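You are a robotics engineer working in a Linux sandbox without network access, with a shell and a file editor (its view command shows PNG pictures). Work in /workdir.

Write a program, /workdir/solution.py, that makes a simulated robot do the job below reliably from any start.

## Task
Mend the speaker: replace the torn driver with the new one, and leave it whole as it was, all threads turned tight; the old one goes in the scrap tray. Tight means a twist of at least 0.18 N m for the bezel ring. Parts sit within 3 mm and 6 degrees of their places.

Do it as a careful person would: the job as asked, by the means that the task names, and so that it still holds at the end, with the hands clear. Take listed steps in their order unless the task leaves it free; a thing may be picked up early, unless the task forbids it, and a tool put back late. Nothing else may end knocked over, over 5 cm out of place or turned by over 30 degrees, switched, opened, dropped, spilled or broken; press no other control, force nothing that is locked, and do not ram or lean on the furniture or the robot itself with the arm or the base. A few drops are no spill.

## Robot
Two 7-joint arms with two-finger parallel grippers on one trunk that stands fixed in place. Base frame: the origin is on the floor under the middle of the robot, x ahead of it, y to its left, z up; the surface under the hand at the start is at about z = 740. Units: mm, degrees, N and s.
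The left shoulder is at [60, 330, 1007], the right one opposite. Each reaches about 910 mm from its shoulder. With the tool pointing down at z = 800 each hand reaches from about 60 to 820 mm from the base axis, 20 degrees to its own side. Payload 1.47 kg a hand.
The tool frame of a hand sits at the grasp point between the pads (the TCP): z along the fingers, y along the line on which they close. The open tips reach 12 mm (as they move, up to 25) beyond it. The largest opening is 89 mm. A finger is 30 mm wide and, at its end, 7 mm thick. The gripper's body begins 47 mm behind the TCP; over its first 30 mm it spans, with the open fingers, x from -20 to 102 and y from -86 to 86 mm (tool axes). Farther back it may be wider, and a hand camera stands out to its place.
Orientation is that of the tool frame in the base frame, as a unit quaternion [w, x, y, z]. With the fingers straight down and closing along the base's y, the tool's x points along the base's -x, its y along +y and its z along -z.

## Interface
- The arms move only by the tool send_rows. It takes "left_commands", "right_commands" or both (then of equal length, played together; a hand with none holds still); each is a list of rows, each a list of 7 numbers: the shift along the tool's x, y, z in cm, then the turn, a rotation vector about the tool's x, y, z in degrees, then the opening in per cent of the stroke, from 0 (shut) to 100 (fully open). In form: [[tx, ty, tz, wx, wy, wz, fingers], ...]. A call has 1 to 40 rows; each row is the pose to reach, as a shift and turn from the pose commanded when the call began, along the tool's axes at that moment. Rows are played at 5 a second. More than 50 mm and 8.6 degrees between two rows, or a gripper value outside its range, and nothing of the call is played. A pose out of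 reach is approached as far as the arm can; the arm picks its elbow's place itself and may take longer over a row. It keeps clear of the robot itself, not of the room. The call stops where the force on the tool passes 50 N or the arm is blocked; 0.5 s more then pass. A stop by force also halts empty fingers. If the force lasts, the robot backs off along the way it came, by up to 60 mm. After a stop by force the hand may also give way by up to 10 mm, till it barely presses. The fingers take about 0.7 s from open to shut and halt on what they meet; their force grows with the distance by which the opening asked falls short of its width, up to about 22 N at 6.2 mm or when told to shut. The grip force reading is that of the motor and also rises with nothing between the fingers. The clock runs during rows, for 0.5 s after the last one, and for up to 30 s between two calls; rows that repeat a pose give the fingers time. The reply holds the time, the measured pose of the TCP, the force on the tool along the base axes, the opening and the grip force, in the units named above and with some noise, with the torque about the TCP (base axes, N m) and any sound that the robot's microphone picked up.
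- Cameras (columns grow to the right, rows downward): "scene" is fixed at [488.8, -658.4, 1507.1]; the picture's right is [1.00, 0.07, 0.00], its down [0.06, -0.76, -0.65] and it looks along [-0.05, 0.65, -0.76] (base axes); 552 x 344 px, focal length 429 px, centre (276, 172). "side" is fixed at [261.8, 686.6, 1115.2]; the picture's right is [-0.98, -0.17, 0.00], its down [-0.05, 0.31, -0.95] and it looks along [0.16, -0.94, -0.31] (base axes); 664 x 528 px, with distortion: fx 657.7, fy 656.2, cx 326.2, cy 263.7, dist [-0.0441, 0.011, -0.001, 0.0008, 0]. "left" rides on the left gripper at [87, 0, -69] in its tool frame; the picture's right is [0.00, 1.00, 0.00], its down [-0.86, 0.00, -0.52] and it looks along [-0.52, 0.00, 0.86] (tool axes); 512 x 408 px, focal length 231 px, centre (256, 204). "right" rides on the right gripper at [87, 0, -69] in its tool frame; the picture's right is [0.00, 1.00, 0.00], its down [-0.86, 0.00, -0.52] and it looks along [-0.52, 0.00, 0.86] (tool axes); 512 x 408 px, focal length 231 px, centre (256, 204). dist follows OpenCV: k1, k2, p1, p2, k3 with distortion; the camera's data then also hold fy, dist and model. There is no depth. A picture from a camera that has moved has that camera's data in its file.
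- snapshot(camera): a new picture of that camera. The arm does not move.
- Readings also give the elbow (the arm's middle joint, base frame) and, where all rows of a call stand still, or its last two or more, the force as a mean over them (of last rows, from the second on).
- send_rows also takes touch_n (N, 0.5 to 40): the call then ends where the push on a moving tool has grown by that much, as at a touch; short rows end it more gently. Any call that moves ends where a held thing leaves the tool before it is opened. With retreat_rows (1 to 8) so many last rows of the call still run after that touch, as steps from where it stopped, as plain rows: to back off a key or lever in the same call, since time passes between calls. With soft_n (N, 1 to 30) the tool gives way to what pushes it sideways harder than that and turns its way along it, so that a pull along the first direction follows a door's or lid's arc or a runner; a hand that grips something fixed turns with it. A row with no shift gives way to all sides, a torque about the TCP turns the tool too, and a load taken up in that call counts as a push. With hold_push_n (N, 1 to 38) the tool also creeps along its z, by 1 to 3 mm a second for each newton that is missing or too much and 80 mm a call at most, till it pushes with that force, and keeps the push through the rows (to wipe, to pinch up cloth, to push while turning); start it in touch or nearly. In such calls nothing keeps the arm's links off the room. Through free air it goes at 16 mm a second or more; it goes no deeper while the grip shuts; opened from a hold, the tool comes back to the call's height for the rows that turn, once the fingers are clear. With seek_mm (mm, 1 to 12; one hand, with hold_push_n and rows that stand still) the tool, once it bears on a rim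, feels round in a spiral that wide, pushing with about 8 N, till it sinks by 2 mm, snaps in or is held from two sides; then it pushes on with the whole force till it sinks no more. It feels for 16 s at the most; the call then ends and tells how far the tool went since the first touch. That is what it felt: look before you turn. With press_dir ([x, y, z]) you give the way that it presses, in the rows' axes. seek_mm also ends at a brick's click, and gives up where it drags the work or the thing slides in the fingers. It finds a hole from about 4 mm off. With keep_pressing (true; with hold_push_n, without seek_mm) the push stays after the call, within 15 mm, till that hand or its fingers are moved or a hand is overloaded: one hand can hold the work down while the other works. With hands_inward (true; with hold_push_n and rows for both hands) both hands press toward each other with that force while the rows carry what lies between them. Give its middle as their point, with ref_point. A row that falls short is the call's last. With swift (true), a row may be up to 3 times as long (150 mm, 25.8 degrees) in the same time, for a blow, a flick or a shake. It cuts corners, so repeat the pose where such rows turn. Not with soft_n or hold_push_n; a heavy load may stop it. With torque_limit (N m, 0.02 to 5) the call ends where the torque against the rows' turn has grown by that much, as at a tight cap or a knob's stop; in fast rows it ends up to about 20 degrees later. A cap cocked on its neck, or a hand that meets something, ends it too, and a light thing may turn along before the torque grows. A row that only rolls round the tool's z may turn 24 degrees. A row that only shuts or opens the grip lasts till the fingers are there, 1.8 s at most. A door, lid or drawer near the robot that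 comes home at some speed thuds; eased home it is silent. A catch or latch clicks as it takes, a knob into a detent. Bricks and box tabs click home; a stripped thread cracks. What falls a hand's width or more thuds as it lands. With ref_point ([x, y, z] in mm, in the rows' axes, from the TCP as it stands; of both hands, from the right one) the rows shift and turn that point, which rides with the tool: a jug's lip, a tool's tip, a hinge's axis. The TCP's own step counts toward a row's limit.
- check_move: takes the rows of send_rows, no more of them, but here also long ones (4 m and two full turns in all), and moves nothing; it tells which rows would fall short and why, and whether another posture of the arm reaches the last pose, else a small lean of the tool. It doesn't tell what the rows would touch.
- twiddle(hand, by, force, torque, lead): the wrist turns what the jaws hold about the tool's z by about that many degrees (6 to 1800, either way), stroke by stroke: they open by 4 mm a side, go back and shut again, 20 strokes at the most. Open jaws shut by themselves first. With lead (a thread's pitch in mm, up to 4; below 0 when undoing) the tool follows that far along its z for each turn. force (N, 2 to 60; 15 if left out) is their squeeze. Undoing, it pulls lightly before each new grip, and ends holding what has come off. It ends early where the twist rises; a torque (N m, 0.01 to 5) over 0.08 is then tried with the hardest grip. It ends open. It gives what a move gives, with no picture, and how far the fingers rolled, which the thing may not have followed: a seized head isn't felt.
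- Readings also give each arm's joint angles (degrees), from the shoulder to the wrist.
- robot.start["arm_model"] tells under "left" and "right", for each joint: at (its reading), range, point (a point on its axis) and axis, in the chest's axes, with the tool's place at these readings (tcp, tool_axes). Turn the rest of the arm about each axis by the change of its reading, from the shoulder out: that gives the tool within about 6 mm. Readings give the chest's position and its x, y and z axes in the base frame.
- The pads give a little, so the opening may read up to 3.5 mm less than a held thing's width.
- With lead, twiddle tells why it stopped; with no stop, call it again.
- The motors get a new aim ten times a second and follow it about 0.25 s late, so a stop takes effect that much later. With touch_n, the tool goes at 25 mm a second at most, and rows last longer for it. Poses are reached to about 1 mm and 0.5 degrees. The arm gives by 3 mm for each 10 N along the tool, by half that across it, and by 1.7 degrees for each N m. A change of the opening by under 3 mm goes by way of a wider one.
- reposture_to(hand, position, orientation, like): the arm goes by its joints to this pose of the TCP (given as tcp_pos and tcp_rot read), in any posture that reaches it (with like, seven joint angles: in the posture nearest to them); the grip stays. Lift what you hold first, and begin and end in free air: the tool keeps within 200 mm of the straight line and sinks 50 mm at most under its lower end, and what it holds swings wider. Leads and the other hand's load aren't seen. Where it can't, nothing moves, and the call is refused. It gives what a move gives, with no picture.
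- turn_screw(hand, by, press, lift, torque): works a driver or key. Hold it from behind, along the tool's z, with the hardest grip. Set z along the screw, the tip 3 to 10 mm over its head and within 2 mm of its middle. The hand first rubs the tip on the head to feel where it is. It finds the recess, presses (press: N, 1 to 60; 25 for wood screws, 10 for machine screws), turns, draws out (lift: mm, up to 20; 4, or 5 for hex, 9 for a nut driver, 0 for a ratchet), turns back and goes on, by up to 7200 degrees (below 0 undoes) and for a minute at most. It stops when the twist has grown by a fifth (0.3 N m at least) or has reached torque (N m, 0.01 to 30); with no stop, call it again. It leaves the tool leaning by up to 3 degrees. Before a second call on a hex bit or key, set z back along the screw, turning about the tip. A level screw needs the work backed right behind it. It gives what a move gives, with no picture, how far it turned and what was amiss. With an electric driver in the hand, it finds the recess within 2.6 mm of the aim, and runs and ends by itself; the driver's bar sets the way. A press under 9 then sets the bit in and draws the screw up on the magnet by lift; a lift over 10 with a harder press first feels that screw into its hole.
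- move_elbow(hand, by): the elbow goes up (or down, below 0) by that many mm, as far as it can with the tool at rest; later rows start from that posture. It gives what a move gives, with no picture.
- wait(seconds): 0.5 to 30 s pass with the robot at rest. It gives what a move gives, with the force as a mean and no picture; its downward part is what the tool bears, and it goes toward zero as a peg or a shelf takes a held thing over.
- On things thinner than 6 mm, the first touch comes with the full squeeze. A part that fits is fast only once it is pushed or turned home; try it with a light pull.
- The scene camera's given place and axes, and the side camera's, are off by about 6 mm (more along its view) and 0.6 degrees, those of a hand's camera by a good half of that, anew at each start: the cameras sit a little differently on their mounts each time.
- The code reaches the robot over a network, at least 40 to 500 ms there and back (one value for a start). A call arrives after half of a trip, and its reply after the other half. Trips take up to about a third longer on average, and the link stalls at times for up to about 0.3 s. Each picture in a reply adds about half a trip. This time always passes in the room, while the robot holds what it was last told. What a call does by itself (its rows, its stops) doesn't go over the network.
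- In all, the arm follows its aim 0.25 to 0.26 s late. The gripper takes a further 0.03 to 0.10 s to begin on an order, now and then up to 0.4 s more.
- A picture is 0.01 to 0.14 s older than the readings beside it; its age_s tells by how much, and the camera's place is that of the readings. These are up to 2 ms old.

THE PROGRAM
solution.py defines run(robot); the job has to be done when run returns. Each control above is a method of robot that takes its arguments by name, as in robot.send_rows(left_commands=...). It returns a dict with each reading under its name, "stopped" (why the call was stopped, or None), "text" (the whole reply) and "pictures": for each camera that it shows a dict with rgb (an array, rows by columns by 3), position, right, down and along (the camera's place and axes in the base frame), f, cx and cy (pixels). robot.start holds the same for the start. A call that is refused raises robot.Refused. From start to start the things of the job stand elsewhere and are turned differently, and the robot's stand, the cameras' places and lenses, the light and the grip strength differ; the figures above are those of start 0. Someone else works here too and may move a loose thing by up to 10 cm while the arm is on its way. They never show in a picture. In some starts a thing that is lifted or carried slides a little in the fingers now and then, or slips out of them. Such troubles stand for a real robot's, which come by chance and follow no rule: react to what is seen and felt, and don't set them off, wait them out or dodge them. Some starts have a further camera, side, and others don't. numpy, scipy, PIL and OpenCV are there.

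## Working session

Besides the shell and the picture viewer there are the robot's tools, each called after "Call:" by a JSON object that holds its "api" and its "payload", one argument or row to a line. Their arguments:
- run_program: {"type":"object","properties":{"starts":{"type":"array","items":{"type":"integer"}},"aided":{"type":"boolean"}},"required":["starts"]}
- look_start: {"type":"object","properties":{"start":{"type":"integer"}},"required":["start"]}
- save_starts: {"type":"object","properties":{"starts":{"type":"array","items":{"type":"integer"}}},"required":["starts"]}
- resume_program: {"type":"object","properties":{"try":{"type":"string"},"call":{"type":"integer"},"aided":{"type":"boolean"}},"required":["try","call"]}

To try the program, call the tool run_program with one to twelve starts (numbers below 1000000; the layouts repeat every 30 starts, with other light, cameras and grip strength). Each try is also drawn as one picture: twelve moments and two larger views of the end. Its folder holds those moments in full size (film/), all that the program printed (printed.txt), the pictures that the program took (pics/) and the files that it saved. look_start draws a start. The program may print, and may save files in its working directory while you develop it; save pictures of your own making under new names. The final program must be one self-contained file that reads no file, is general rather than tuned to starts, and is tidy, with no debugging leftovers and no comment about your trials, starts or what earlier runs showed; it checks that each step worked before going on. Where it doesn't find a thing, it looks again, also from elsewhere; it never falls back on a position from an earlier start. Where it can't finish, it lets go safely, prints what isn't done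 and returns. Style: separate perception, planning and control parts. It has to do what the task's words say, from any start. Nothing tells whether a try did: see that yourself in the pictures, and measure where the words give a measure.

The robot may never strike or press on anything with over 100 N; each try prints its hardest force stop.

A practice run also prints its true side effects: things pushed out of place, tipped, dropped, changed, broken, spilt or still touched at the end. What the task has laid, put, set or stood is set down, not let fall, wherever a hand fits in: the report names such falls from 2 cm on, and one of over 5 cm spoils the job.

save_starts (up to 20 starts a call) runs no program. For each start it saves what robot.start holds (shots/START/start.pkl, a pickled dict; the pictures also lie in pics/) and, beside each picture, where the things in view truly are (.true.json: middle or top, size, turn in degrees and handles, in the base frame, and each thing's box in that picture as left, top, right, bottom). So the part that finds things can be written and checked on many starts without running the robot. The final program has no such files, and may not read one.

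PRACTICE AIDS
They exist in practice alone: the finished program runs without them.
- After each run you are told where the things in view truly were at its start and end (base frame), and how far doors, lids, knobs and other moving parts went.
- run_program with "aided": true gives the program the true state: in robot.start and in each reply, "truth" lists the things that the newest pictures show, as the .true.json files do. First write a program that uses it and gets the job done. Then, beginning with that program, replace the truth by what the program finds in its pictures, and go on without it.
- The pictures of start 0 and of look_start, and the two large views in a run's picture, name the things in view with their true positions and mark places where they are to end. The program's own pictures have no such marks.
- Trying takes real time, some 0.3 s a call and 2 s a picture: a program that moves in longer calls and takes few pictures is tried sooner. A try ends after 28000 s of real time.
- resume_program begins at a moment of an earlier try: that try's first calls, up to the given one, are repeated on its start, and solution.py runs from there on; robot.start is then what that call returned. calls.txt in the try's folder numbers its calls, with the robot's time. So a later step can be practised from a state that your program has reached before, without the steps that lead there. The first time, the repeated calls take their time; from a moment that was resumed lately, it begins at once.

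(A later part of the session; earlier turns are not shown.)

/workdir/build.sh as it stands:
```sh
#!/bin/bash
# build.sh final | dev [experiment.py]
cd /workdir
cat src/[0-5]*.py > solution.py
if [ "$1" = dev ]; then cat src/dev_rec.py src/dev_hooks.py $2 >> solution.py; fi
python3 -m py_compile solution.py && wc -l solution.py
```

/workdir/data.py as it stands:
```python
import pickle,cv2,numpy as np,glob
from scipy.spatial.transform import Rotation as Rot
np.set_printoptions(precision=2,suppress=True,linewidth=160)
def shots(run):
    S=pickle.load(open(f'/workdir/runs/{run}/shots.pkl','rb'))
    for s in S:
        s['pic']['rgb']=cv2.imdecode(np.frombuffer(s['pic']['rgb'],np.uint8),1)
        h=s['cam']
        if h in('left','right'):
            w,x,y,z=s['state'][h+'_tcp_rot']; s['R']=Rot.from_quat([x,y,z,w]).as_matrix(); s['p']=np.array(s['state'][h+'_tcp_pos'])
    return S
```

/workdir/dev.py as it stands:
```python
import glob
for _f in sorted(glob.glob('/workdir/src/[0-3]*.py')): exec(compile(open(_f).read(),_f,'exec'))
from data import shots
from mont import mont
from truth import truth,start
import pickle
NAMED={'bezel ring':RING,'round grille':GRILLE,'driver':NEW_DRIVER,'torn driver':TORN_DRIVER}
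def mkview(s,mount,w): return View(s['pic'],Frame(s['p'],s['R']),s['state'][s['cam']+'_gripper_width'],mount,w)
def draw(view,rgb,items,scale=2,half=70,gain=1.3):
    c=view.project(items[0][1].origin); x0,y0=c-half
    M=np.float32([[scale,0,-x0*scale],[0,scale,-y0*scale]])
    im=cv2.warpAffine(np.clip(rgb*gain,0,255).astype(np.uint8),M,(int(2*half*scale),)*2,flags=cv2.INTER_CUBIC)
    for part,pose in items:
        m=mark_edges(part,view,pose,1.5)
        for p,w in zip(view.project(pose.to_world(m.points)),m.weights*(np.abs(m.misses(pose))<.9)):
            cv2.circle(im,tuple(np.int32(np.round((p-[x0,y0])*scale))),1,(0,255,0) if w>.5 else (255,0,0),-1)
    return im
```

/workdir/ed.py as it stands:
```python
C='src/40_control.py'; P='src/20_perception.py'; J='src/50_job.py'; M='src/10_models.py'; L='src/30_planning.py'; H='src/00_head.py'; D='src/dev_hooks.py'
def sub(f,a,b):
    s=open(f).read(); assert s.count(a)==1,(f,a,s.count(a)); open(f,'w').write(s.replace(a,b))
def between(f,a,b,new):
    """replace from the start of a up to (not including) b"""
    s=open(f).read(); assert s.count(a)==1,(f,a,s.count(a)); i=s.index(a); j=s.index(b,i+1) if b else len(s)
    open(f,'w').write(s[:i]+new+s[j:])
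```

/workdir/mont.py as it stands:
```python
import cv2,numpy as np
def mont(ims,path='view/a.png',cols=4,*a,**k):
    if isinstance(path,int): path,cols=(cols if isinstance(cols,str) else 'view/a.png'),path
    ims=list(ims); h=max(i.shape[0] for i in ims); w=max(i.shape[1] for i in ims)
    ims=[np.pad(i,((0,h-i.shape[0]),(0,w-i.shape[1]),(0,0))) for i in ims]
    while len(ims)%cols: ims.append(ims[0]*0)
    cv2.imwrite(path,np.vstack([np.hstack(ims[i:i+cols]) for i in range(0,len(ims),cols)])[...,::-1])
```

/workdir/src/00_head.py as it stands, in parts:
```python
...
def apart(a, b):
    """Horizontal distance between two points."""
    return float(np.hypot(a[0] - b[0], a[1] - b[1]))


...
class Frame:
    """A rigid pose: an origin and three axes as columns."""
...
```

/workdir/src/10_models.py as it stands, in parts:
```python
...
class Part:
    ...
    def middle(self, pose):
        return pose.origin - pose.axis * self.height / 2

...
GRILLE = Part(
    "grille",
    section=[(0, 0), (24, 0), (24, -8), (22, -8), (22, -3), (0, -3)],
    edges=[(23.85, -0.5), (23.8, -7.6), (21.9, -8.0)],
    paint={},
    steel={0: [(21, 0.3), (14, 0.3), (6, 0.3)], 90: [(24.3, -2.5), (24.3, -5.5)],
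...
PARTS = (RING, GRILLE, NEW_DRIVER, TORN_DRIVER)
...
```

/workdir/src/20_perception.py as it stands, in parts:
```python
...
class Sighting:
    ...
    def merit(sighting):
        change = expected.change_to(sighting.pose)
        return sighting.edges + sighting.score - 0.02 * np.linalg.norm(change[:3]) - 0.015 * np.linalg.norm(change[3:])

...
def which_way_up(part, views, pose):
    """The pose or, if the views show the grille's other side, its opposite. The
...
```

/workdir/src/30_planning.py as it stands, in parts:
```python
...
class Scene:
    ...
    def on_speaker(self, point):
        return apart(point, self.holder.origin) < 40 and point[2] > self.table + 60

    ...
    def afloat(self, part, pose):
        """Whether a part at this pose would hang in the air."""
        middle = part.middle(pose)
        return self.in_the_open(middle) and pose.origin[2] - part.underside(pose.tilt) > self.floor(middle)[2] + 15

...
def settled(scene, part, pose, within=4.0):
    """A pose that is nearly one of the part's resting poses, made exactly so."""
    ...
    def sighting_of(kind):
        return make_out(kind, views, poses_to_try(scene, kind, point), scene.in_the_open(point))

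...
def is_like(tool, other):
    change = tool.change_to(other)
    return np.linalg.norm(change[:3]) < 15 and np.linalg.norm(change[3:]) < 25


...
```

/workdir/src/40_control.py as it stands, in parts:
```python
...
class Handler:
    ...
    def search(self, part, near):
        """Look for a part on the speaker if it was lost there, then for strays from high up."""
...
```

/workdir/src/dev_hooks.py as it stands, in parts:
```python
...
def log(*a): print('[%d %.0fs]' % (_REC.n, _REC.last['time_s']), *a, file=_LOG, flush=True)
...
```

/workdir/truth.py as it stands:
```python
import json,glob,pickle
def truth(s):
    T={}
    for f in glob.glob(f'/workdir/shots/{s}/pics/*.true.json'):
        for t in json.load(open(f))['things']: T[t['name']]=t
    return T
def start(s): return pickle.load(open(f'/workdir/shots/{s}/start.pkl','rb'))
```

```bash
cd /workdir && cat > b3.py <<'E'
from dev import *
I=pickle.load(open('insp.pkl','rb')); O={}
for k in (0,1): O.update(pickle.load(open(f'insp{k}.pkl','rb')))
rows=[]
for i,e in enumerate(I):
    o=f"{e['name'][:12]:12s} t{e['t']['tilt']:<4} z{e['t']['centre'][2]:.0f} {i:2d} {e['run']:11s}"
    for n,(p,R,ed,sh) in O[i].items():
        f=Frame(p,R); sure=Sighting(f,ed,sh).sure
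        o+=f" | {n[:3]} {ed:.2f} {sh:.2f} ={ed+sh:.2f}{'*' if sure else ' '} t{f.tilt:<3.0f} z{p[2]:.0f}"
    rows.append(o)
print('\n'.join(sorted(rows)))
E
python3 b3.py
```

```text
bezel ring   t0    z755 23 017_start19 | bez 0.84 0.99 =1.82* t1   z770 | gri 0.31 0.83 =1.14  t119 z750 | new 0.16 0.57 =0.73  t75  z768
bezel ring   t0    z755 30 018_start21 | bez 0.86 0.90 =1.76* t1   z771 | gri 0.36 0.89 =1.26  t81  z765 | new 0.30 0.52 =0.81  t69  z765
bezel ring   t0    z755 58 023_start33 | bez 0.86 0.98 =1.84* t1   z770 | gri 0.26 0.86 =1.12  t133 z752 | new 0.23 0.50 =0.73  t68  z765
bezel ring   t0    z755 60 024_start36 | bez 0.92 0.99 =1.91* t1   z770 | gri 0.24 0.91 =1.15  t136 z755 | new 0.24 0.61 =0.85  t44  z774
bezel ring   t0    z755 63 024_start44 | bez 0.91 0.98 =1.88* t1   z771 | gri 0.26 0.92 =1.18  t135 z753 | new 0.21 0.52 =0.74  t62  z766
bezel ring   t0    z755 66 024_start50 | bez 0.91 0.97 =1.88* t0   z770 | gri 0.28 0.88 =1.15  t135 z756 | new 0.27 0.54 =0.81  t67  z765
bezel ring   t0    z755 68 024_start54 | bez 0.92 0.99 =1.91* t0   z770 | gri 0.24 0.91 =1.14  t136 z754 | new 0.21 0.54 =0.75  t47  z772
bezel ring   t0    z755 71 024_start55 | bez 0.87 0.99 =1.86* t1   z770 | gri 0.27 0.87 =1.14  t131 z753 | new 0.15 0.59 =0.74  t72  z766
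bezel ring   t0    z755 73 024_start59 | bez 0.93 0.98 =1.91* t0   z770 | gri 0.26 0.87 =1.12  t135 z750 | new 0.24 0.53 =0.76  t62  z764
bezel ring   t0    z755 81 027_start74 | bez 0.90 0.99 =1.89* t0   z771 | gri 0.28 0.90 =1.17  t134 z752 | new 0.25 0.54 =0.79  t68  z763
bezel ring   t0    z755 82 027_start77 | bez 0.82 0.98 =1.80* t1   z770 | gri 0.18 0.90 =1.08  t137 z756 | new 0.21 0.51 =0.73  t65  z766
bezel ring   t0    z755 83 027_start79 | bez 0.85 0.98 =1.83* t1   z771 | gri 0.22 0.86 =1.09  t111 z756 | new 0.24 0.55 =0.79  t65  z766
bezel ring   t180  z755  1 014_start13 | bez 0.84 0.89 =1.73* t180 z741 | gri 0.22 0.86 =1.08  t140 z755 | new 0.20 0.52 =0.72  t68  z768
bezel ring   t180  z755 31 018_start22 | bez 0.86 0.87 =1.73* t180 z741 | gri 0.37 0.85 =1.22  t143 z759 | new 0.29 0.52 =0.81  t72  z766
bezel ring   t180  z755 46 019_start22 | bez 0.83 0.84 =1.67* t179 z741 | gri 0.27 0.86 =1.13  t113 z759 | new 0.29 0.48 =0.78  t68  z765
bezel ring   t180  z755 47 019_start26 | bez 0.85 0.89 =1.75* t180 z741 | gri 0.35 0.77 =1.12  t143 z758 | new 0.25 0.54 =0.79  t88  z765
bezel ring   t180  z755 51 019_start3  | bez 0.75 0.95 =1.70* t180 z740 | gri 0.30 0.85 =1.15  t123 z760 | new 0.26 0.46 =0.72  t69  z764
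bezel ring   t180  z755 54 022_start4  | bez 0.83 0.89 =1.72* t179 z742 | gri 0.31 0.86 =1.18  t114 z758 | new 0.42 0.56 =0.98  t155 z751
bezel ring   t180  z755 56 022_start6  | bez 0.86 0.88 =1.74* t179 z741 | gri 0.32 0.65 =0.97  t122 z759 | new 0.31 0.49 =0.80  t68  z763
bezel ring   t90   z768 25 018_start20 | bez 0.75 0.94 =1.69* t90  z771 | gri 0.47 0.78 =1.25* t93  z767 | new 0.33 0.53 =0.86  t71  z769
bezel ring   t90   z768 26 018_start20 | bez 0.70 0.96 =1.66* t90  z770 | gri 0.37 0.88 =1.25  t77  z763 | new 0.35 0.52 =0.87  t93  z759
driver       t0    z754 19 017_start15 | bez 0.25 0.84 =1.08  t66  z780 | gri 0.31 0.91 =1.22  t66  z763 | new 0.91 0.86 =1.77* t1   z770
driver       t0    z754 28 018_start21 | bez 0.22 0.84 =1.06  t115 z767 | gri 0.38 0.76 =1.14  t62  z770 | new 0.94 0.95 =1.89* t0   z769
driver       t0    z754 37 018_start23 | bez 0.14 0.93 =1.07  t137 z764 | gri 0.20 0.99 =1.18  t42  z764 | new 0.94 0.93 =1.86* t0   z769
driver       t0    z754 38 018_start23 | bez 0.15 0.81 =0.96  t134 z759 | gri 0.22 0.96 =1.18  t45  z765 | new 0.95 0.92 =1.86* t0   z769
driver       t0    z754 39 018_start23 | bez 0.22 0.86 =1.08  t115 z767 | gri 0.34 0.91 =1.25  t64  z763 | new 0.91 0.93 =1.84* t0   z769
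driver       t0    z754 45 019_start1  | bez 0.12 0.85 =0.97  t60  z783 | gri 0.25 0.86 =1.11  t134 z759 | new 0.95 0.93 =1.88* t1   z769
driver       t0    z754 52 022_start25 | bez 0.14 0.82 =0.95  t114 z770 | gri 0.32 0.81 =1.13  t65  z767 | new 0.94 0.92 =1.86* t0   z769
driver       t0    z754 57 023_start30 | bez 0.11 0.91 =1.02  t64  z779 | gri 0.33 0.73 =1.06  t53  z764 | new 0.91 0.92 =1.83* t1   z768
driver       t0    z754 69 024_start55 | bez 0.17 0.77 =0.94  t114 z771 | gri 0.31 0.91 =1.22  t61  z771 | new 0.93 0.94 =1.87* t0   z768
driver       t180  z754 10 015_start15 | bez 0.19 0.74 =0.93  t134 z761 | gri 0.84 0.90 =1.73* t2   z749 | new 0.88 0.83 =1.71* t178 z741
driver       t180  z754 13 015_start17 | bez 0.20 0.88 =1.08  t116 z765 | gri 0.88 0.88 =1.75* t0   z749 | new 0.84 0.82 =1.66* t178 z741
driver       t180  z754 14 015_start17 | bez 0.13 0.83 =0.96  t64  z780 | gri 0.87 0.84 =1.71* t1   z749 | new 0.84 0.85 =1.69* t177 z741
driver       t180  z754 74 025_start42 | bez 0.16 0.87 =1.03  t116 z769 | gri 0.81 0.90 =1.70* t2   z750 | new 0.81 0.81 =1.63* t177 z741
driver       t180  z754 75 025_start42 | bez 0.17 0.89 =1.06  t116 z762 | gri 0.77 0.89 =1.66* t1   z750 | new 0.78 0.79 =1.57* t177 z741
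driver       t180  z754 78 027_start67 | bez 0.16 0.82 =0.97  t115 z771 | gri 0.84 0.89 =1.74* t2   z750 | new 0.82 0.78 =1.61* t177 z741
driver       t180  z754 79 027_start67 | bez 0.13 0.84 =0.97  t115 z769 | gri 0.79 0.90 =1.69* t1   z750 | new 0.82 0.79 =1.61* t177 z741
driver       t180  z754 80 027_start74 | bez 0.16 0.87 =1.03  t118 z763 | gri 0.82 0.89 =1.71* t2   z750 | new 0.85 0.81 =1.66* t178 z741
round grille t0    z744  2 015_start14 | bez 0.22 0.78 =0.99  t136 z760 | gri 0.92 1.00 =1.92* t1   z749 | new 0.72 0.58 =1.30* t178 z741
round grille t0    z744  4 015_start14 | bez 0.27 0.73 =1.00  t47  z779 | gri 0.95 1.00 =1.95* t1   z749 | new 0.76 0.58 =1.33* t177 z741
round grille t0    z744  5 015_start15 | bez 0.12 0.81 =0.93  t111 z763 | gri 0.97 0.99 =1.96* t1   z749 | new 0.64 0.57 =1.21* t178 z741
round grille t0    z744  8 015_start15 | bez 0.11 0.85 =0.96  t115 z759 | gri 0.98 0.99 =1.97* t1   z749 | new 0.63 0.58 =1.21* t178 z741
round grille t0    z744 11 015_start16 | bez 0.21 0.80 =1.01  t113 z765 | gri 0.98 0.99 =1.97* t0   z749 | new 0.67 0.57 =1.24* t179 z742
round grille t0    z744 12 015_start17 | bez 0.21 0.83 =1.04  t139 z760 | gri 0.96 0.99 =1.95* t1   z749 | new 0.68 0.57 =1.25* t177 z742
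round grille t0    z744 15 015_start18 | bez 0.25 0.97 =1.22  t137 z759 | gri 0.99 1.00 =1.99* t0   z749 | new 0.72 0.59 =1.31* t178 z741
round grille t0    z744 18 015_start18 | bez 0.14 0.90 =1.04  t62  z780 | gri 0.96 1.00 =1.96* t1   z749 | new 0.74 0.60 =1.34* t177 z741
round grille t0    z744 20 017_start15 | bez 0.16 0.86 =1.02  t115 z770 | gri 0.60 0.77 =1.37* t0   z749 | new 0.28 0.61 =0.89  t84  z760
round grille t0    z744 21 017_start15 | bez 0.15 0.88 =1.03  t136 z755 | gri 0.97 0.99 =1.96* t1   z750 | new 0.59 0.57 =1.15  t179 z742
round grille t0    z744 22 017_start18 | bez 0.22 0.86 =1.08  t133 z758 | gri 0.95 1.00 =1.95* t1   z749 | new 0.72 0.60 =1.32* t180 z742
round grille t0    z744 27 018_start21 | bez 0.29 0.83 =1.12  t117 z766 | gri 0.96 1.00 =1.96* t0   z750 | new 0.72 0.58 =1.30* t179 z743
round grille t0    z744 32 018_start22 | bez 0.23 0.79 =1.02  t140 z763 | gri 0.99 1.00 =1.99* t0   z749 | new 0.77 0.59 =1.36* t179 z741
round grille t0    z744 33 018_start22 | bez 0.22 0.83 =1.04  t116 z769 | gri 0.99 0.99 =1.98* t0   z749 | new 0.75 0.58 =1.33* t179 z742
round grille t0    z744 34 018_start22 | bez 0.26 0.85 =1.11  t116 z766 | gri 0.99 1.00 =1.99* t0   z749 | new 0.75 0.58 =1.33* t179 z741
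round grille t0    z744 35 018_start22 | bez 0.21 0.84 =1.05  t120 z763 | gri 0.99 0.99 =1.98* t0   z749 | new 0.76 0.59 =1.34* t179 z742
round grille t0    z744 36 018_start22 | bez 0.27 0.78 =1.05  t45  z779 | gri 0.98 1.00 =1.98* t0   z749 | new 0.76 0.58 =1.33* t179 z741
round grille t0    z744 41 018_start24 | bez 0.14 0.87 =1.01  t115 z762 | gri 0.95 1.00 =1.95* t1   z749 | new 0.64 0.59 =1.22* t178 z741
round grille t0    z744 49 019_start27 | bez 0.13 0.78 =0.91  t137 z758 | gri 0.94 1.00 =1.94* t1   z749 | new 0.63 0.58 =1.20* t178 z742
round grille t0    z744 55 022_start6  | bez 0.30 0.84 =1.14  t135 z759 | gri 0.98 1.00 =1.98* t1   z749 | new 0.78 0.60 =1.38* t178 z742
round grille t0    z744 59 024_start36 | bez 0.19 0.86 =1.06  t114 z764 | gri 0.98 0.99 =1.97* t1   z749 | new 0.74 0.57 =1.30* t179 z741
round grille t0    z744 61 024_start44 | bez 0.11 0.83 =0.94  t111 z760 | gri 0.99 0.99 =1.98* t1   z749 | new 0.67 0.56 =1.23* t179 z742
round grille t0    z744 62 024_start44 | bez 0.22 0.81 =1.04  t140 z751 | gri 0.94 1.00 =1.94* t1   z747 | new 0.70 0.60 =1.31* t178 z740
round grille t0    z744 64 024_start47 | bez 0.16 0.81 =0.97  t113 z764 | gri 0.95 1.00 =1.95* t1   z748 | new 0.69 0.59 =1.28* t178 z741
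round grille t0    z744 65 024_start50 | bez 0.14 0.77 =0.90  t138 z759 | gri 0.93 0.99 =1.92* t2   z749 | new 0.52 0.57 =1.09  t179 z741
round grille t0    z744 67 024_start54 | bez 0.24 0.79 =1.03  t113 z766 | gri 0.98 0.99 =1.97* t0   z749 | new 0.72 0.57 =1.29* t178 z742
round grille t0    z744 70 024_start55 | bez 0.17 0.77 =0.94  t112 z768 | gri 0.99 1.00 =1.99* t1   z749 | new 0.64 0.58 =1.22* t178 z742
round grille t0    z744 72 024_start59 | bez 0.17 0.80 =0.97  t113 z765 | gri 0.96 1.00 =1.96* t1   z749 | new 0.71 0.58 =1.29* t178 z741
round grille t0    z744 76 025_start58 | bez 0.23 0.81 =1.04  t138 z763 | gri 0.97 1.00 =1.97* t1   z750 | new 0.66 0.59 =1.25* t179 z742
round grille t0    z744 77 027_start61 | bez 0.22 0.84 =1.06  t115 z768 | gri 0.97 0.99 =1.96* t0   z749 | new 0.68 0.58 =1.26* t178 z742
round grille t0    z744 84 027_start81 | bez 0.16 0.82 =0.99  t112 z770 | gri 0.96 1.00 =1.96* t1   z749 | new 0.66 0.59 =1.26* t175 z741
round grille t180  z744  0 014_start13 | bez 0.07 0.84 =0.91  t61  z783 | gri 0.95 0.99 =1.93* t1   z749 | new 0.59 0.58 =1.17  t178 z742
round grille t180  z744  3 015_start14 | bez 0.09 0.94 =1.03  t66  z768 | gri 0.96 0.98 =1.94* t0   z749 | new 0.63 0.59 =1.22* t179 z742
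round grille t180  z744  6 015_start15 | bez 0.14 0.79 =0.93  t114 z767 | gri 0.99 0.96 =1.96* t180 z741 | new 0.61 0.59 =1.20* t176 z741
round grille t180  z744  7 015_start15 | bez 0.15 0.86 =1.01  t114 z762 | gri 0.97 0.95 =1.92* t179 z740 | new 0.60 0.58 =1.18  t165 z738
round grille t180  z744  9 015_start15 | bez 0.13 0.81 =0.94  t113 z767 | gri 0.97 0.95 =1.93* t180 z741 | new 0.61 0.58 =1.20  t173 z738
round grille t180  z744 16 015_start18 | bez 0.13 0.86 =0.99  t113 z762 | gri 0.98 0.96 =1.94* t180 z741 | new 0.60 0.59 =1.19  t176 z741
round grille t180  z744 17 015_start18 | bez 0.16 0.85 =1.01  t116 z760 | gri 0.99 0.97 =1.96* t180 z741 | new 0.65 0.58 =1.23* t176 z741
round grille t180  z744 24 018_start20 | bez 0.23 0.74 =0.96  t46  z781 | gri 0.91 0.90 =1.81* t180 z741 | new 0.61 0.55 =1.16  t177 z742
round grille t180  z744 40 018_start24 | bez 0.25 0.76 =1.01  t118 z768 | gri 0.83 0.96 =1.78* t0   z749 | new 0.58 0.55 =1.13  t175 z740
round grille t180  z744 48 019_start26 | bez 0.27 0.77 =1.04  t115 z771 | gri 0.94 0.93 =1.87* t180 z741 | new 0.59 0.59 =1.18  t178 z740
round grille t180  z747 53 022_start4  | bez 0.80 0.90 =1.70* t179 z742 | gri 0.39 0.90 =1.29  t136 z754 | new 0.40 0.55 =0.94  t159 z751
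round grille t5    z746 50 019_start27 | bez 0.15 0.83 =0.98  t42  z784 | gri 0.85 0.96 =1.81* t4   z751 | new 0.51 0.57 =1.08  t176 z745
round grille t57   z762 29 018_start21 | bez 0.22 0.68 =0.90  t114 z765 | gri 0.84 0.98 =1.82* t56  z766 | new 0.36 0.48 =0.84  t48  z773
torn driver  t0    z754 43 018_start25 | bez 0.16 0.67 =0.83  t119 z765 | gri 0.30 0.72 =1.02  t117 z758 | new 0.39 0.68 =1.07  t134 z758
torn driver  t0    z754 44 018_start25 | bez 0.15 0.82 =0.97  t138 z766 | gri 0.29 0.75 =1.04  t118 z760 | new 0.41 0.70 =1.11  t136 z759
torn driver  t67   z760 42 018_start25 | bez 0.22 0.69 =0.91  t130 z765 | gri 0.27 0.87 =1.14  t40  z761 | new 0.88 0.54 =1.42  t67  z768
```

```bash
cd /workdir && python3 - <<'E'
from ed import *
between(L,'    def fits_better(other):','def is_like(','''    def merit(kind, found):
        """The grille's score counts for less, as it also fits a driver that lies on its face."""
        return found.score - (0.3 if kind is GRILLE else 0.0)

    def fits_better(other):
        rival = sighting_of(other)
        return (rival is not None and merit(other, rival) > merit(part, sighting) + 0.1
                and apart(other.middle(rival.pose), part.middle(sighting.pose)) < 20)

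    sighting = sighting_of(part)
    if sighting is None or scene.afloat(part, sighting.pose):
        return None
    doubtful = merit(part, sighting) < 1.55 and not scene.on_speaker(point)
    if doubtful and any(fits_better(other) for other in PARTS if other is not part):
        return None
    return settled(scene, part, which_way_up(part, views, sighting.pose))


''')
E
./build.sh dev
```

```text
2002 solution.py
```

Call:
{"api": "run_program", "payload": {
  "starts": [82,84,85,86,87,88,89,90,91,92,93,94],
  "aided": true
}}

```text
start 82: the program ran to its end; ended at 521 s after 214 calls; force stops 0; side effects: none; picture: runs/028_start82/film.png
truly, at the start (base frame, mm): driver middle [394.0, -199.0, 754.0], turned 17.0 degrees; round grille middle [510.0, -10.0, 828.0], turned -90.0 degrees; bezel ring middle [510.0, -10.0, 820.0], turned -90.0 degrees; torn driver middle [510.0, -10.0, 810.0], turned -90.0 degrees; can scrap top [487.0, 190.0, 744.0], turned -59.0 degrees; scrap tray middle [487.0, 190.0, 752.0], turned -59.0 degrees
truly, at the end (base frame, mm): driver middle [510.0, -10.0, 810.0], turned 17.0 degrees; round grille middle [510.0, -10.0, 828.0], turned -91.0 degrees; bezel ring middle [510.0, -10.0, 820.0], turned -118.0 degrees; torn driver middle [487.0, 190.0, 758.0], turned -90.0 degrees; can scrap top [487.0, 190.0, 744.0], turned -59.0 degrees; spider ring middle [420.0, -550.0, 746.0], turned -90.0 degrees; voice coil middle [410.0, -670.0, 769.0], turned -90.0 degrees; woofer cone middle [580.0, -600.0, 755.0], turned -90.0 degrees; scrap tray middle [487.0, 190.0, 752.0], turned -59.0 degrees
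The speaker is mended.

start 84: the program ran to its end; ended at 607 s after 227 calls; force stops 0; side effects: none; picture: runs/028_start84/film.png
truly, at the start (base frame, mm): driver middle [320.0, -69.0, 754.0], turned -133.0 degrees; round grille middle [410.0, 90.0, 828.0], turned -90.0 degrees; bezel ring middle [410.0, 90.0, 820.0], turned -90.0 degrees; torn driver middle [410.0, 90.0, 810.0], turned -90.0 degrees; can scrap top [424.0, 264.0, 744.0], turned -98.0 degrees; scrap tray middle [424.0, 264.0, 752.0], turned -98.0 degrees; leaflet middle [682.0, 112.0, 873.0], turned -103.0 degrees
truly, at the end (base frame, mm): driver middle [409.0, 90.0, 810.0], turned -133.0 degrees; round grille middle [410.0, 90.0, 828.0], turned -90.0 degrees; bezel ring middle [410.0, 90.0, 820.0], turned 72.0 degrees; torn driver middle [425.0, 263.0, 758.0], turned -90.0 degrees; can scrap top [424.0, 264.0, 744.0], turned -98.0 degrees; woofer cone middle [480.0, -500.0, 755.0], turned -90.0 degrees; spider ring middle [320.0, -450.0, 746.0], turned -90.0 degrees; voice coil middle [310.0, -570.0, 769.0], turned -90.0 degrees; scrap tray middle [424.0, 264.0, 752.0], turned -98.0 degrees; woofer frame middle [416.0, -740.0, 782.0], turned -90.0 degrees
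The speaker is mended.

start 85: the program ran to its end; ended at 549 s after 215 calls; force stops 0; side effects: none; picture: runs/028_start85/film.png
truly, at the start (base frame, mm): driver middle [506.0, -248.0, 754.0], turned 119.0 degrees; round grille middle [560.0, -110.0, 828.0], turned -90.0 degrees; bezel ring middle [560.0, -110.0, 820.0], turned -90.0 degrees; torn driver middle [560.0, -110.0, 810.0], turned -90.0 degrees; can scrap top [493.0, 86.0, 744.0], turned -106.0 degrees; scrap tray middle [493.0, 86.0, 752.0], turned -106.0 degrees; leaflet middle [844.0, -45.0, 873.0], turned -76.0 degrees
truly, at the end (base frame, mm): driver middle [560.0, -110.0, 810.0], turned 118.0 degrees; round grille middle [560.0, -109.0, 828.0], turned -90.0 degrees; bezel ring middle [560.0, -110.0, 820.0], turned -117.0 degrees; torn driver middle [496.0, 86.0, 758.0], turned -90.0 degrees; can scrap top [493.0, 86.0, 744.0], turned -106.0 degrees; spider ring middle [470.0, -650.0, 746.0], turned -90.0 degrees
The speaker is mended.

start 86: the program ran to its end; ended at 648 s after 267 calls; force stops 0; side effects: none; picture: runs/028_start86/film.png
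truly, at the start (base frame, mm): driver middle [355.0, -161.0, 754.0], turned -80.0 degrees; round grille middle [410.0, -10.0, 828.0], turned -90.0 degrees; bezel ring middle [410.0, -10.0, 820.0], turned -90.0 degrees; torn driver middle [410.0, -10.0, 810.0], turned -90.0 degrees; can scrap top [353.0, 198.0, 744.0], turned -66.0 degrees; scrap tray middle [353.0, 198.0, 752.0], turned -66.0 degrees; leaflet middle [666.0, 45.0, 873.0], turned -102.0 degrees
truly, at the end (base frame, mm): driver middle [410.0, -10.0, 810.0], turned -75.0 degrees; round grille middle [410.0, -10.0, 828.0], turned -91.0 degrees; bezel ring middle [410.0, -10.0, 820.0], turned -119.0 degrees; torn driver middle [353.0, 200.0, 758.0], turned -90.0 degrees; can scrap top [353.0, 198.0, 744.0], turned -66.0 degrees; spider ring middle [320.0, -550.0, 746.0], turned -90.0 degrees; woofer cone middle [480.0, -600.0, 755.0], turned -90.0 degrees; voice coil middle [310.0, -670.0, 769.0], turned -90.0 degrees; scrap tray middle [353.0, 198.0, 752.0], turned -66.0 degrees
Setback: the new driver slipped out of the fingers.
The speaker is mended.

start 87: the program ran to its end; ended at 544 s after 224 calls; force stops 0; side effects: none; picture: runs/028_start87/film.png
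truly, at the start (base frame, mm): driver middle [539.0, -91.0, 754.0], turned 174.0 degrees; round grille middle [460.0, -10.0, 828.0], turned -90.0 degrees; bezel ring middle [460.0, -10.0, 820.0], turned -90.0 degrees; torn driver middle [460.0, -10.0, 810.0], turned -90.0 degrees; can scrap top [364.0, 175.0, 744.0], turned -97.0 degrees; scrap tray middle [364.0, 175.0, 752.0], turned -97.0 degrees
truly, at the end (base frame, mm): driver middle [459.0, -10.0, 810.0], turned 173.0 degrees; round grille middle [460.0, -9.0, 828.0], turned -89.0 degrees; bezel ring middle [460.0, -10.0, 820.0], turned -116.0 degrees; torn driver middle [364.0, 175.0, 758.0], turned -93.0 degrees; can scrap top [364.0, 175.0, 744.0], turned -97.0 degrees; spider ring middle [370.0, -550.0, 746.0], turned -90.0 degrees; woofer cone middle [530.0, -600.0, 755.0], turned -90.0 degrees; voice coil middle [360.0, -670.0, 769.0], turned -90.0 degrees; scrap tray middle [364.0, 175.0, 752.0], turned -97.0 degrees
The speaker is mended.

start 88: the program ran to its end; ended at 591 s after 226 calls; force stops 0; side effects: none; picture: runs/028_start88/film.png
truly, at the start (base frame, mm): driver middle [363.0, 0.0, 754.0], turned 105.0 degrees; round grille middle [460.0, -60.0, 828.0], turned -90.0 degrees; bezel ring middle [460.0, -60.0, 820.0], turned -90.0 degrees; torn driver middle [460.0, -60.0, 810.0], turned -90.0 degrees; can scrap top [426.0, 219.0, 744.0], turned -95.0 degrees; scrap tray middle [426.0, 219.0, 752.0], turned -95.0 degrees; leaflet middle [633.0, -40.0, 873.0], turned -89.0 degrees
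truly, at the end (base frame, mm): driver middle [460.0, -60.0, 810.0], turned 104.0 degrees; round grille middle [459.0, -60.0, 828.0], turned -90.0 degrees; bezel ring middle [460.0, -60.0, 820.0], turned -116.0 degrees; torn driver middle [427.0, 219.0, 758.0], turned -91.0 degrees; can scrap top [426.0, 219.0, 744.0], turned -95.0 degrees; spider ring middle [370.0, -600.0, 746.0], turned -90.0 degrees; scrap tray middle [426.0, 219.0, 752.0], turned -95.0 degrees; woofer cone middle [530.0, -650.0, 755.0], turned -90.0 degrees; voice coil middle [360.0, -720.0, 769.0], turned -90.0 degrees
The speaker is mended.

start 89: the program ran to its end; ended at 548 s after 219 calls; force stops 0; side effects: none; picture: runs/028_start89/film.png
truly, at the start (base frame, mm): driver middle [489.0, -94.0, 754.0], turned 101.0 degrees; round grille middle [410.0, -110.0, 828.0], turned -90.0 degrees; bezel ring middle [410.0, -110.0, 820.0], turned -90.0 degrees; torn driver middle [410.0, -110.0, 810.0], turned -90.0 degrees; can scrap top [348.0, 72.0, 744.0], turned -120.0 degrees; scrap tray middle [348.0, 72.0, 752.0], turned -120.0 degrees; leaflet middle [643.0, -71.0, 873.0], turned -94.0 degrees
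truly, at the end (base frame, mm): driver middle [410.0, -110.0, 810.0], turned 101.0 degrees; round grille middle [410.0, -110.0, 828.0], turned -95.0 degrees; bezel ring middle [410.0, -110.0, 820.0], turned -117.0 degrees; torn driver middle [349.0, 71.0, 758.0], turned -90.0 degrees; can scrap top [348.0, 72.0, 744.0], turned -120.0 degrees; spider ring middle [320.0, -650.0, 746.0], turned -90.0 degrees; woofer cone middle [480.0, -700.0, 755.0], turned -90.0 degrees
The speaker is mended.

start 90: the program ran to its end; ended at 525 s after 208 calls; force stops 0; side effects: none; picture: runs/028_start90/film.png
truly, at the start (base frame, mm): driver middle [566.0, -306.0, 754.0], turned -153.0 degrees; round grille middle [510.0, -60.0, 828.0], turned -90.0 degrees; bezel ring middle [510.0, -60.0, 820.0], turned -90.0 degrees; torn driver middle [510.0, -60.0, 810.0], turned -90.0 degrees; can scrap top [390.0, 68.0, 744.0], turned -90.0 degrees; scrap tray middle [390.0, 68.0, 752.0], turned -90.0 degrees; leaflet middle [728.0, -61.0, 873.0], turned -90.0 degrees
truly, at the end (base frame, mm): driver middle [510.0, -60.0, 810.0], turned -153.0 degrees; round grille middle [510.0, -60.0, 828.0], turned -97.0 degrees; bezel ring middle [510.0, -60.0, 820.0], turned -115.0 degrees; torn driver middle [389.0, 68.0, 758.0], turned -87.0 degrees; can scrap top [390.0, 68.0, 744.0], turned -90.0 degrees; spider ring middle [420.0, -600.0, 746.0], turned -90.0 degrees; voice coil middle [410.0, -720.0, 769.0], turned -90.0 degrees; woofer cone middle [580.0, -650.0, 755.0], turned -90.0 degrees
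The speaker is mended.

start 91: the program ran to its end; ended at 535 s after 208 calls; force stops 0; side effects: none; picture: runs/028_start91/film.png
truly, at the start (base frame, mm): driver middle [391.0, -256.0, 754.0], turned -47.0 degrees; round grille middle [460.0, -60.0, 828.0], turned -90.0 degrees; bezel ring middle [460.0, -60.0, 820.0], turned -90.0 degrees; torn driver middle [460.0, -60.0, 810.0], turned -90.0 degrees; can scrap top [347.0, 73.0, 744.0], turned -92.0 degrees; scrap tray middle [347.0, 73.0, 752.0], turned -92.0 degrees; leaflet middle [638.0, -132.0, 873.0], turned -83.0 degrees
truly, at the end (base frame, mm): driver middle [460.0, -59.0, 810.0], turned -47.0 degrees; round grille middle [460.0, -60.0, 828.0], turned -90.0 degrees; bezel ring middle [460.0, -60.0, 820.0], turned -119.0 degrees; torn driver middle [349.0, 73.0, 758.0], turned -90.0 degrees; can scrap top [347.0, 73.0, 744.0], turned -92.0 degrees; spider ring middle [370.0, -600.0, 746.0], turned -90.0 degrees; woofer cone middle [530.0, -650.0, 755.0], turned -90.0 degrees; voice coil middle [360.0, -720.0, 769.0], turned -90.0 degrees
The speaker is mended.

start 92: the program ran to its end; ended at 540 s after 229 calls; force stops 0; side effects: none; picture: runs/028_start92/film.png
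truly, at the start (base frame, mm): driver middle [410.0, -220.0, 754.0], turned -54.0 degrees; round grille middle [460.0, -10.0, 828.0], turned -90.0 degrees; bezel ring middle [460.0, -10.0, 820.0], turned -90.0 degrees; torn driver middle [460.0, -10.0, 810.0], turned -90.0 degrees; can scrap top [486.0, 171.0, 744.0], turned -88.0 degrees; scrap tray middle [486.0, 171.0, 752.0], turned -88.0 degrees; leaflet middle [703.0, -134.0, 873.0], turned -98.0 degrees; spider ring middle [370.0, -550.0, 746.0], turned -90.0 degrees
truly, at the end (base frame, mm): driver middle [460.0, -10.0, 810.0], turned -54.0 degrees; round grille middle [461.0, -9.0, 828.0], turned -90.0 degrees; bezel ring middle [460.0, -10.0, 820.0], turned -116.0 degrees; torn driver middle [486.0, 171.0, 758.0], turned -90.0 degrees; can scrap top [486.0, 171.0, 744.0], turned -88.0 degrees; spider ring middle [370.0, -550.0, 746.0], turned -90.0 degrees; woofer cone middle [530.0, -600.0, 755.0], turned -90.0 degrees; voice coil middle [360.0, -670.0, 769.0], turned -90.0 degrees; scrap tray middle [486.0, 171.0, 752.0], turned -88.0 degrees
The speaker is mended.

start 93: the program ran to its end; ended at 582 s after 251 calls; force stops 0; side effects: none; picture: runs/028_start93/film.png
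truly, at the start (base frame, mm): driver middle [324.0, -27.0, 754.0], turned 122.0 degrees; round grille middle [410.0, 90.0, 828.0], turned -90.0 degrees; bezel ring middle [410.0, 90.0, 820.0], turned -90.0 degrees; torn driver middle [410.0, 90.0, 810.0], turned -90.0 degrees; can scrap top [306.0, 324.0, 744.0], turned -86.0 degrees; scrap tray middle [306.0, 324.0, 752.0], turned -86.0 degrees; leaflet middle [675.0, 178.0, 873.0], turned -84.0 degrees
truly, at the end (base frame, mm): driver middle [410.0, 90.0, 810.0], turned 121.0 degrees; round grille middle [410.0, 90.0, 828.0], turned -90.0 degrees; bezel ring middle [410.0, 90.0, 820.0], turned 71.0 degrees; torn driver middle [307.0, 324.0, 758.0], turned -90.0 degrees; can scrap top [306.0, 324.0, 744.0], turned -86.0 degrees; woofer cone middle [480.0, -500.0, 755.0], turned -90.0 degrees; spider ring middle [320.0, -450.0, 746.0], turned -90.0 degrees; voice coil middle [310.0, -570.0, 769.0], turned -90.0 degrees; scrap tray middle [306.0, 324.0, 752.0], turned -86.0 degrees; woofer frame middle [417.0, -740.0, 782.0], turned -90.0 degrees
Setback: the new driver is not where it was.
The speaker is mended.

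start 94: the program ran to its end; ended at 509 s after 226 calls; force stops 0; side effects: none; picture: runs/028_start94/film.png
truly, at the start (base frame, mm): driver middle [514.0, -113.0, 754.0], turned 143.0 degrees; round grille middle [460.0, 40.0, 828.0], turned -90.0 degrees; bezel ring middle [460.0, 40.0, 820.0], turned -90.0 degrees; torn driver middle [460.0, 40.0, 810.0], turned -90.0 degrees; can scrap top [466.0, 280.0, 744.0], turned -86.0 degrees; scrap tray middle [466.0, 280.0, 752.0], turned -86.0 degrees; leaflet middle [736.0, -25.0, 873.0], turned -84.0 degrees
truly, at the end (base frame, mm): driver middle [460.0, 40.0, 810.0], turned 143.0 degrees; round grille middle [460.0, 40.0, 828.0], turned -90.0 degrees; bezel ring middle [460.0, 40.0, 820.0], turned -115.0 degrees; torn driver middle [466.0, 280.0, 758.0], turned -90.0 degrees; can scrap top [466.0, 280.0, 744.0], turned -86.0 degrees; spider ring middle [370.0, -500.0, 746.0], turned -90.0 degrees; voice coil middle [360.0, -620.0, 769.0], turned -90.0 degrees; woofer cone middle [530.0, -550.0, 755.0], turned -90.0 degrees; scrap tray middle [466.0, 280.0, 752.0], turned -86.0 degrees
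The speaker is mended.
```

```bash
cd /workdir && cat > b4.py <<'E'
import glob,re,numpy as np,collections
D=collections.defaultdict(list)
for r in sorted(glob.glob('runs/02[3-9]_*')+glob.glob('runs/03*_*')):
    try: L=open(r+'/log.txt').read().split('\n')
    except: continue
    for l in L:
        m=re.search(r'(confirm|find_in_hand|find_speaker|make_out) S\(.*\) e(\S+) s([\d.]+)\) ?(bezel ring|grille|new driver|torn driver)?',l)
        if m: D[m.group(1),m.group(4)].append((float(m.group(2)),float(m.group(3)),r[5:]+l[:l.find(' ')]))
        m=re.search(r'(find_in_hand|find_speaker|find_tray|find_leaflet) None|tray_is_at False',l)
        if m: D['none',m.group(0)].append((0,0,r[5:]+l[:l.find(' ')]))
        m=re.search(r' calibrate \[.*\] ([\d.]+)\] ',l)
        if m: D['cal',''].append((float(m.group(1)),1,r[5:]))
for k,v in sorted(D.items(),key=str):
    if k[0]=='none': print(k,len(v),[x[2] for x in v][:14]); continue
    print(k,len(v),'\n   edges',[(x[0],x[2]) for x in sorted(v)[:3]],'\n   shades',[(x[1],x[2]) for x in sorted(v,key=lambda x:x[1])[:3]])
E
python3 b4.py
```

```text
('cal', '') 112 
   edges [(0.66, '023_start30'), (0.7, '025_start52'), (0.71, '025_start43')] 
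   shades [(1, '023_start30'), (1, '023_start30'), (1, '023_start31')]
('confirm', 'bezel ring') 300 
   edges [(0.56, '024_start36[72'), (0.59, '024_start53[74'), (0.6, '027_start67[76')] 
   shades [(0.74, '024_start36[72'), (0.75, '027_start67[76'), (0.76, '023_start41[74')]
('confirm', 'grille') 408 
   edges [(0.77, '023_start41[91'), (0.78, '027_start73[92'), (0.78, '025_start52[88')] 
   shades [(0.68, '023_start39[89'), (0.72, '028_start88[90'), (0.75, '025_start58[87')]
('confirm', 'new driver') 230 
   edges [(0.59, '027_start77[60'), (0.64, '025_start83[58'), (0.66, '027_start72[60')] 
   shades [(0.77, '027_start67[61'), (0.77, '028_start89[60'), (0.78, '023_start37[62')]
('confirm', 'torn driver') 219 
   edges [(0.58, '023_start30[107'), (0.59, '028_start90[109'), (0.6, '025_start45[110')] 
   shades [(0.55, '024_start47[329'), (0.57, '023_start38[226'), (0.59, '025_start42[308')]
('find_in_hand', 'bezel ring') 342 
   edges [(0.63, '024_start47[90'), (0.64, '023_start38[189'), (0.66, '024_start47[303')] 
   shades [(0.77, '023_start41[74'), (0.78, '023_start39[72'), (0.79, '023_start35[72')]
('find_in_hand', 'grille') 291 
   edges [(0.78, '027_start73[160'), (0.79, '023_start41[91'), (0.8, '023_start32[155')] 
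   shades [(0.64, '028_start82[150'), (0.66, '028_start89[95'), (0.69, '023_start38[102')]
('find_in_hand', 'new driver') 178 
   edges [(0.62, '023_start35[142'), (0.62, '028_start88[139'), (0.64, '024_start47[182')] 
   shades [(0.76, '023_start41[140'), (0.76, '027_start81[137'), (0.77, '023_start41[144')]
('find_in_hand', 'torn driver') 110 
   edges [(0.59, '023_start30[107'), (0.6, '023_start41[114'), (0.62, '025_start45[110')] 
   shades [(0.71, '023_start31[116'), (0.73, '027_start61[115'), (0.75, '027_start77[118')]
('find_speaker', None) 56 
   edges [(0.48, '025_start58[4'), (0.58, '023_start40[4'), (0.61, '028_start89[4')] 
   shades [(0.74, '027_start73[4'), (0.76, '024_start55[4'), (0.77, '024_start44[4')]
('make_out', 'bezel ring') 65 
   edges [(0.72, '025_start52[205'), (0.76, '023_start30[236'), (0.76, '024_start47[265')] 
   shades [(0.97, '024_start50[267'), (0.98, '023_start33[205'), (0.98, '024_start44[322')]
('make_out', 'grille') 16 
   edges [(0.78, '025_start42[163'), (0.79, '025_start42[194'), (0.8, '027_start67[202')] 
   shades [(0.89, '025_start42[194'), (0.89, '027_start67[168'), (0.89, '027_start67[202')]
('make_out', 'new driver') 14 
   edges [(0.8, '025_start42[194'), (0.81, '025_start42[163'), (0.81, '027_start67[244')] 
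   shades [(0.78, '027_start67[168'), (0.78, '027_start67[202'), (0.79, '025_start42[194')]
('make_out', 'torn driver') 4 
   edges [(0.82, '027_start67[202'), (0.82, '025_start42[194'), (0.83, '025_start42[163')] 
   shades [(0.78, '027_start67[202'), (0.79, '025_start42[194'), (0.81, '025_start42[163')]
('none', 'find_tray None') 19 ['023_start38[59', '023_start38[62', '023_start38[65', '024_start53[145', '024_start53[148', '024_start53[151', '024_start53[156', '024_start53[163', '024_start53[169', '024_start53[174', '024_start53[177', '024_start53[182', '024_start53[187', '024_start53[192']
```

Call:
{"api": "save_starts", "payload": {
  "starts": [1000,1001,1002,1003,1004,1005,1006,1007,1008,1009,1010,1011,1012,1013,1014,1015,1016,1017,1018,1019]
}}

```text
shots/1000: start.pkl, pics/000_scene.true.json, pics/000_right.true.json, pics/000_left.true.json, pics/000_side.true.json
shots/1001: start.pkl, pics/000_scene.true.json, pics/000_right.true.json, pics/000_left.true.json, pics/000_side.true.json
shots/1002: start.pkl, pics/000_scene.true.json, pics/000_right.true.json, pics/000_left.true.json, pics/000_side.true.json
shots/1003: start.pkl, pics/000_scene.true.json, pics/000_right.true.json, pics/000_left.true.json, pics/000_side.true.json
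shots/1004: start.pkl, pics/000_scene.true.json, pics/000_right.true.json, pics/000_left.true.json, pics/000_side.true.json
shots/1005: start.pkl, pics/000_scene.true.json, pics/000_right.true.json, pics/000_left.true.json, pics/000_side.true.json
shots/1006: start.pkl, pics/000_scene.true.json, pics/000_right.true.json, pics/000_left.true.json, pics/000_side.true.json
shots/1007: start.pkl, pics/000_scene.true.json, pics/000_right.true.json, pics/000_left.true.json, pics/000_side.true.json
shots/1008: start.pkl, pics/000_scene.true.json, pics/000_right.true.json, pics/000_left.true.json, pics/000_side.true.json
shots/1009: start.pkl, pics/000_scene.true.json, pics/000_right.true.json, pics/000_left.true.json, pics/000_side.true.json
shots/1010: start.pkl, pics/000_scene.true.json, pics/000_right.true.json, pics/000_left.true.json, pics/000_side.true.json
shots/1011: start.pkl, pics/000_scene.true.json, pics/000_right.true.json, pics/000_left.true.json, pics/000_side.true.json
shots/1012: start.pkl, pics/000_scene.true.json, pics/000_right.true.json, pics/000_left.true.json, pics/000_side.true.json
shots/1013: start.pkl, pics/000_scene.true.json, pics/000_right.true.json, pics/000_left.true.json, pics/000_side.true.json
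shots/1014: start.pkl, pics/000_scene.true.json, pics/000_right.true.json, pics/000_left.true.json, pics/000_side.true.json
shots/1015: start.pkl, pics/000_scene.true.json, pics/000_right.true.json, pics/000_left.true.json, pics/000_side.true.json
shots/1016: start.pkl, pics/000_scene.true.json, pics/000_right.true.json, pics/000_left.true.json, pics/000_side.true.json
shots/1017: start.pkl, pics/000_scene.true.json, pics/000_right.true.json, pics/000_left.true.json, pics/000_side.true.json
shots/1018: start.pkl, pics/000_scene.true.json, pics/000_right.true.json, pics/000_left.true.json, pics/000_side.true.json
shots/1019: start.pkl, pics/000_scene.true.json, pics/000_right.true.json, pics/000_left.true.json, pics/000_side.true.json
```

Call:
{"api": "save_starts", "payload": {
  "starts": [1020,1021,1022,1023,1024,1025,1026,1027,1028,1029,1030,1031,1032,1033,1034,1035,1036,1037,1038,1039]
}}

```text
shots/1020: start.pkl, pics/000_scene.true.json, pics/000_right.true.json, pics/000_left.true.json, pics/000_side.true.json
shots/1021: start.pkl, pics/000_scene.true.json, pics/000_right.true.json, pics/000_left.true.json, pics/000_side.true.json
shots/1022: start.pkl, pics/000_scene.true.json, pics/000_right.true.json, pics/000_left.true.json, pics/000_side.true.json
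shots/1023: start.pkl, pics/000_scene.true.json, pics/000_right.true.json, pics/000_left.true.json, pics/000_side.true.json
shots/1024: start.pkl, pics/000_scene.true.json, pics/000_right.true.json, pics/000_left.true.json, pics/000_side.true.json
shots/1025: start.pkl, pics/000_scene.true.json, pics/000_right.true.json, pics/000_left.true.json, pics/000_side.true.json
shots/1026: start.pkl, pics/000_scene.true.json, pics/000_right.true.json, pics/000_left.true.json, pics/000_side.true.json
shots/1027: start.pkl, pics/000_scene.true.json, pics/000_right.true.json, pics/000_left.true.json, pics/000_side.true.json
shots/1028: start.pkl, pics/000_scene.true.json, pics/000_right.true.json, pics/000_left.true.json, pics/000_side.true.json
shots/1029: start.pkl, pics/000_scene.true.json, pics/000_right.true.json, pics/000_left.true.json, pics/000_side.true.json
shots/1030: start.pkl, pics/000_scene.true.json, pics/000_right.true.json, pics/000_left.true.json, pics/000_side.true.json
shots/1031: start.pkl, pics/000_scene.true.json, pics/000_right.true.json, pics/000_left.true.json, pics/000_side.true.json
shots/1032: start.pkl, pics/000_scene.true.json, pics/000_right.true.json, pics/000_left.true.json, pics/000_side.true.json
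shots/1033: start.pkl, pics/000_scene.true.json, pics/000_right.true.json, pics/000_left.true.json, pics/000_side.true.json
shots/1034: start.pkl, pics/000_scene.true.json, pics/000_right.true.json, pics/000_left.true.json, pics/000_side.true.json
shots/1035: start.pkl, pics/000_scene.true.json, pics/000_right.true.json, pics/000_left.true.json, pics/000_side.true.json
shots/1036: start.pkl, pics/000_scene.true.json, pics/000_right.true.json, pics/000_left.true.json, pics/000_side.true.json
shots/1037: start.pkl, pics/000_scene.true.json, pics/000_right.true.json, pics/000_left.true.json, pics/000_side.true.json
shots/1038: start.pkl, pics/000_scene.true.json, pics/000_right.true.json, pics/000_left.true.json, pics/000_side.true.json
shots/1039: start.pkl, pics/000_scene.true.json, pics/000_right.true.json, pics/000_left.true.json, pics/000_side.true.json
```

Call:
{"api": "save_starts", "payload": {
  "starts": [1040,1041,1042,1043,1044,1045,1046,1047,1048,1049,1050,1051,1052,1053,1054,1055,1056,1057,1058,1059]
}}

```text
shots/1040: start.pkl, pics/000_scene.true.json, pics/000_right.true.json, pics/000_left.true.json, pics/000_side.true.json
shots/1041: start.pkl, pics/000_scene.true.json, pics/000_right.true.json, pics/000_left.true.json, pics/000_side.true.json
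shots/1042: start.pkl, pics/000_scene.true.json, pics/000_right.true.json, pics/000_left.true.json, pics/000_side.true.json
shots/1043: start.pkl, pics/000_scene.true.json, pics/000_right.true.json, pics/000_left.true.json, pics/000_side.true.json
shots/1044: start.pkl, pics/000_scene.true.json, pics/000_right.true.json, pics/000_left.true.json, pics/000_side.true.json
shots/1045: start.pkl, pics/000_scene.true.json, pics/000_right.true.json, pics/000_left.true.json, pics/000_side.true.json
shots/1046: start.pkl, pics/000_scene.true.json, pics/000_right.true.json, pics/000_left.true.json, pics/000_side.true.json
shots/1047: start.pkl, pics/000_scene.true.json, pics/000_right.true.json, pics/000_left.true.json, pics/000_side.true.json
shots/1048: start.pkl, pics/000_scene.true.json, pics/000_right.true.json, pics/000_left.true.json, pics/000_side.true.json
shots/1049: start.pkl, pics/000_scene.true.json, pics/000_right.true.json, pics/000_left.true.json, pics/000_side.true.json
shots/1050: start.pkl, pics/000_scene.true.json, pics/000_right.true.json, pics/000_left.true.json, pics/000_side.true.json
shots/1051: start.pkl, pics/000_scene.true.json, pics/000_right.true.json, pics/000_left.true.json, pics/000_side.true.json
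shots/1052: start.pkl, pics/000_scene.true.json, pics/000_right.true.json, pics/000_left.true.json, pics/000_side.true.json
shots/1053: start.pkl, pics/000_scene.true.json, pics/000_right.true.json, pics/000_left.true.json, pics/000_side.true.json
shots/1054: start.pkl, pics/000_scene.true.json, pics/000_right.true.json, pics/000_left.true.json, pics/000_side.true.json
shots/1055: start.pkl, pics/000_scene.true.json, pics/000_right.true.json, pics/000_left.true.json, pics/000_side.true.json
shots/1056: start.pkl, pics/000_scene.true.json, pics/000_right.true.json, pics/000_left.true.json, pics/000_side.true.json
shots/1057: start.pkl, pics/000_scene.true.json, pics/000_right.true.json, pics/000_left.true.json, pics/000_side.true.json
shots/1058: start.pkl, pics/000_scene.true.json, pics/000_right.true.json, pics/000_left.true.json, pics/000_side.true.json
shots/1059: start.pkl, pics/000_scene.true.json, pics/000_right.true.json, pics/000_left.true.json, pics/000_side.true.json
```

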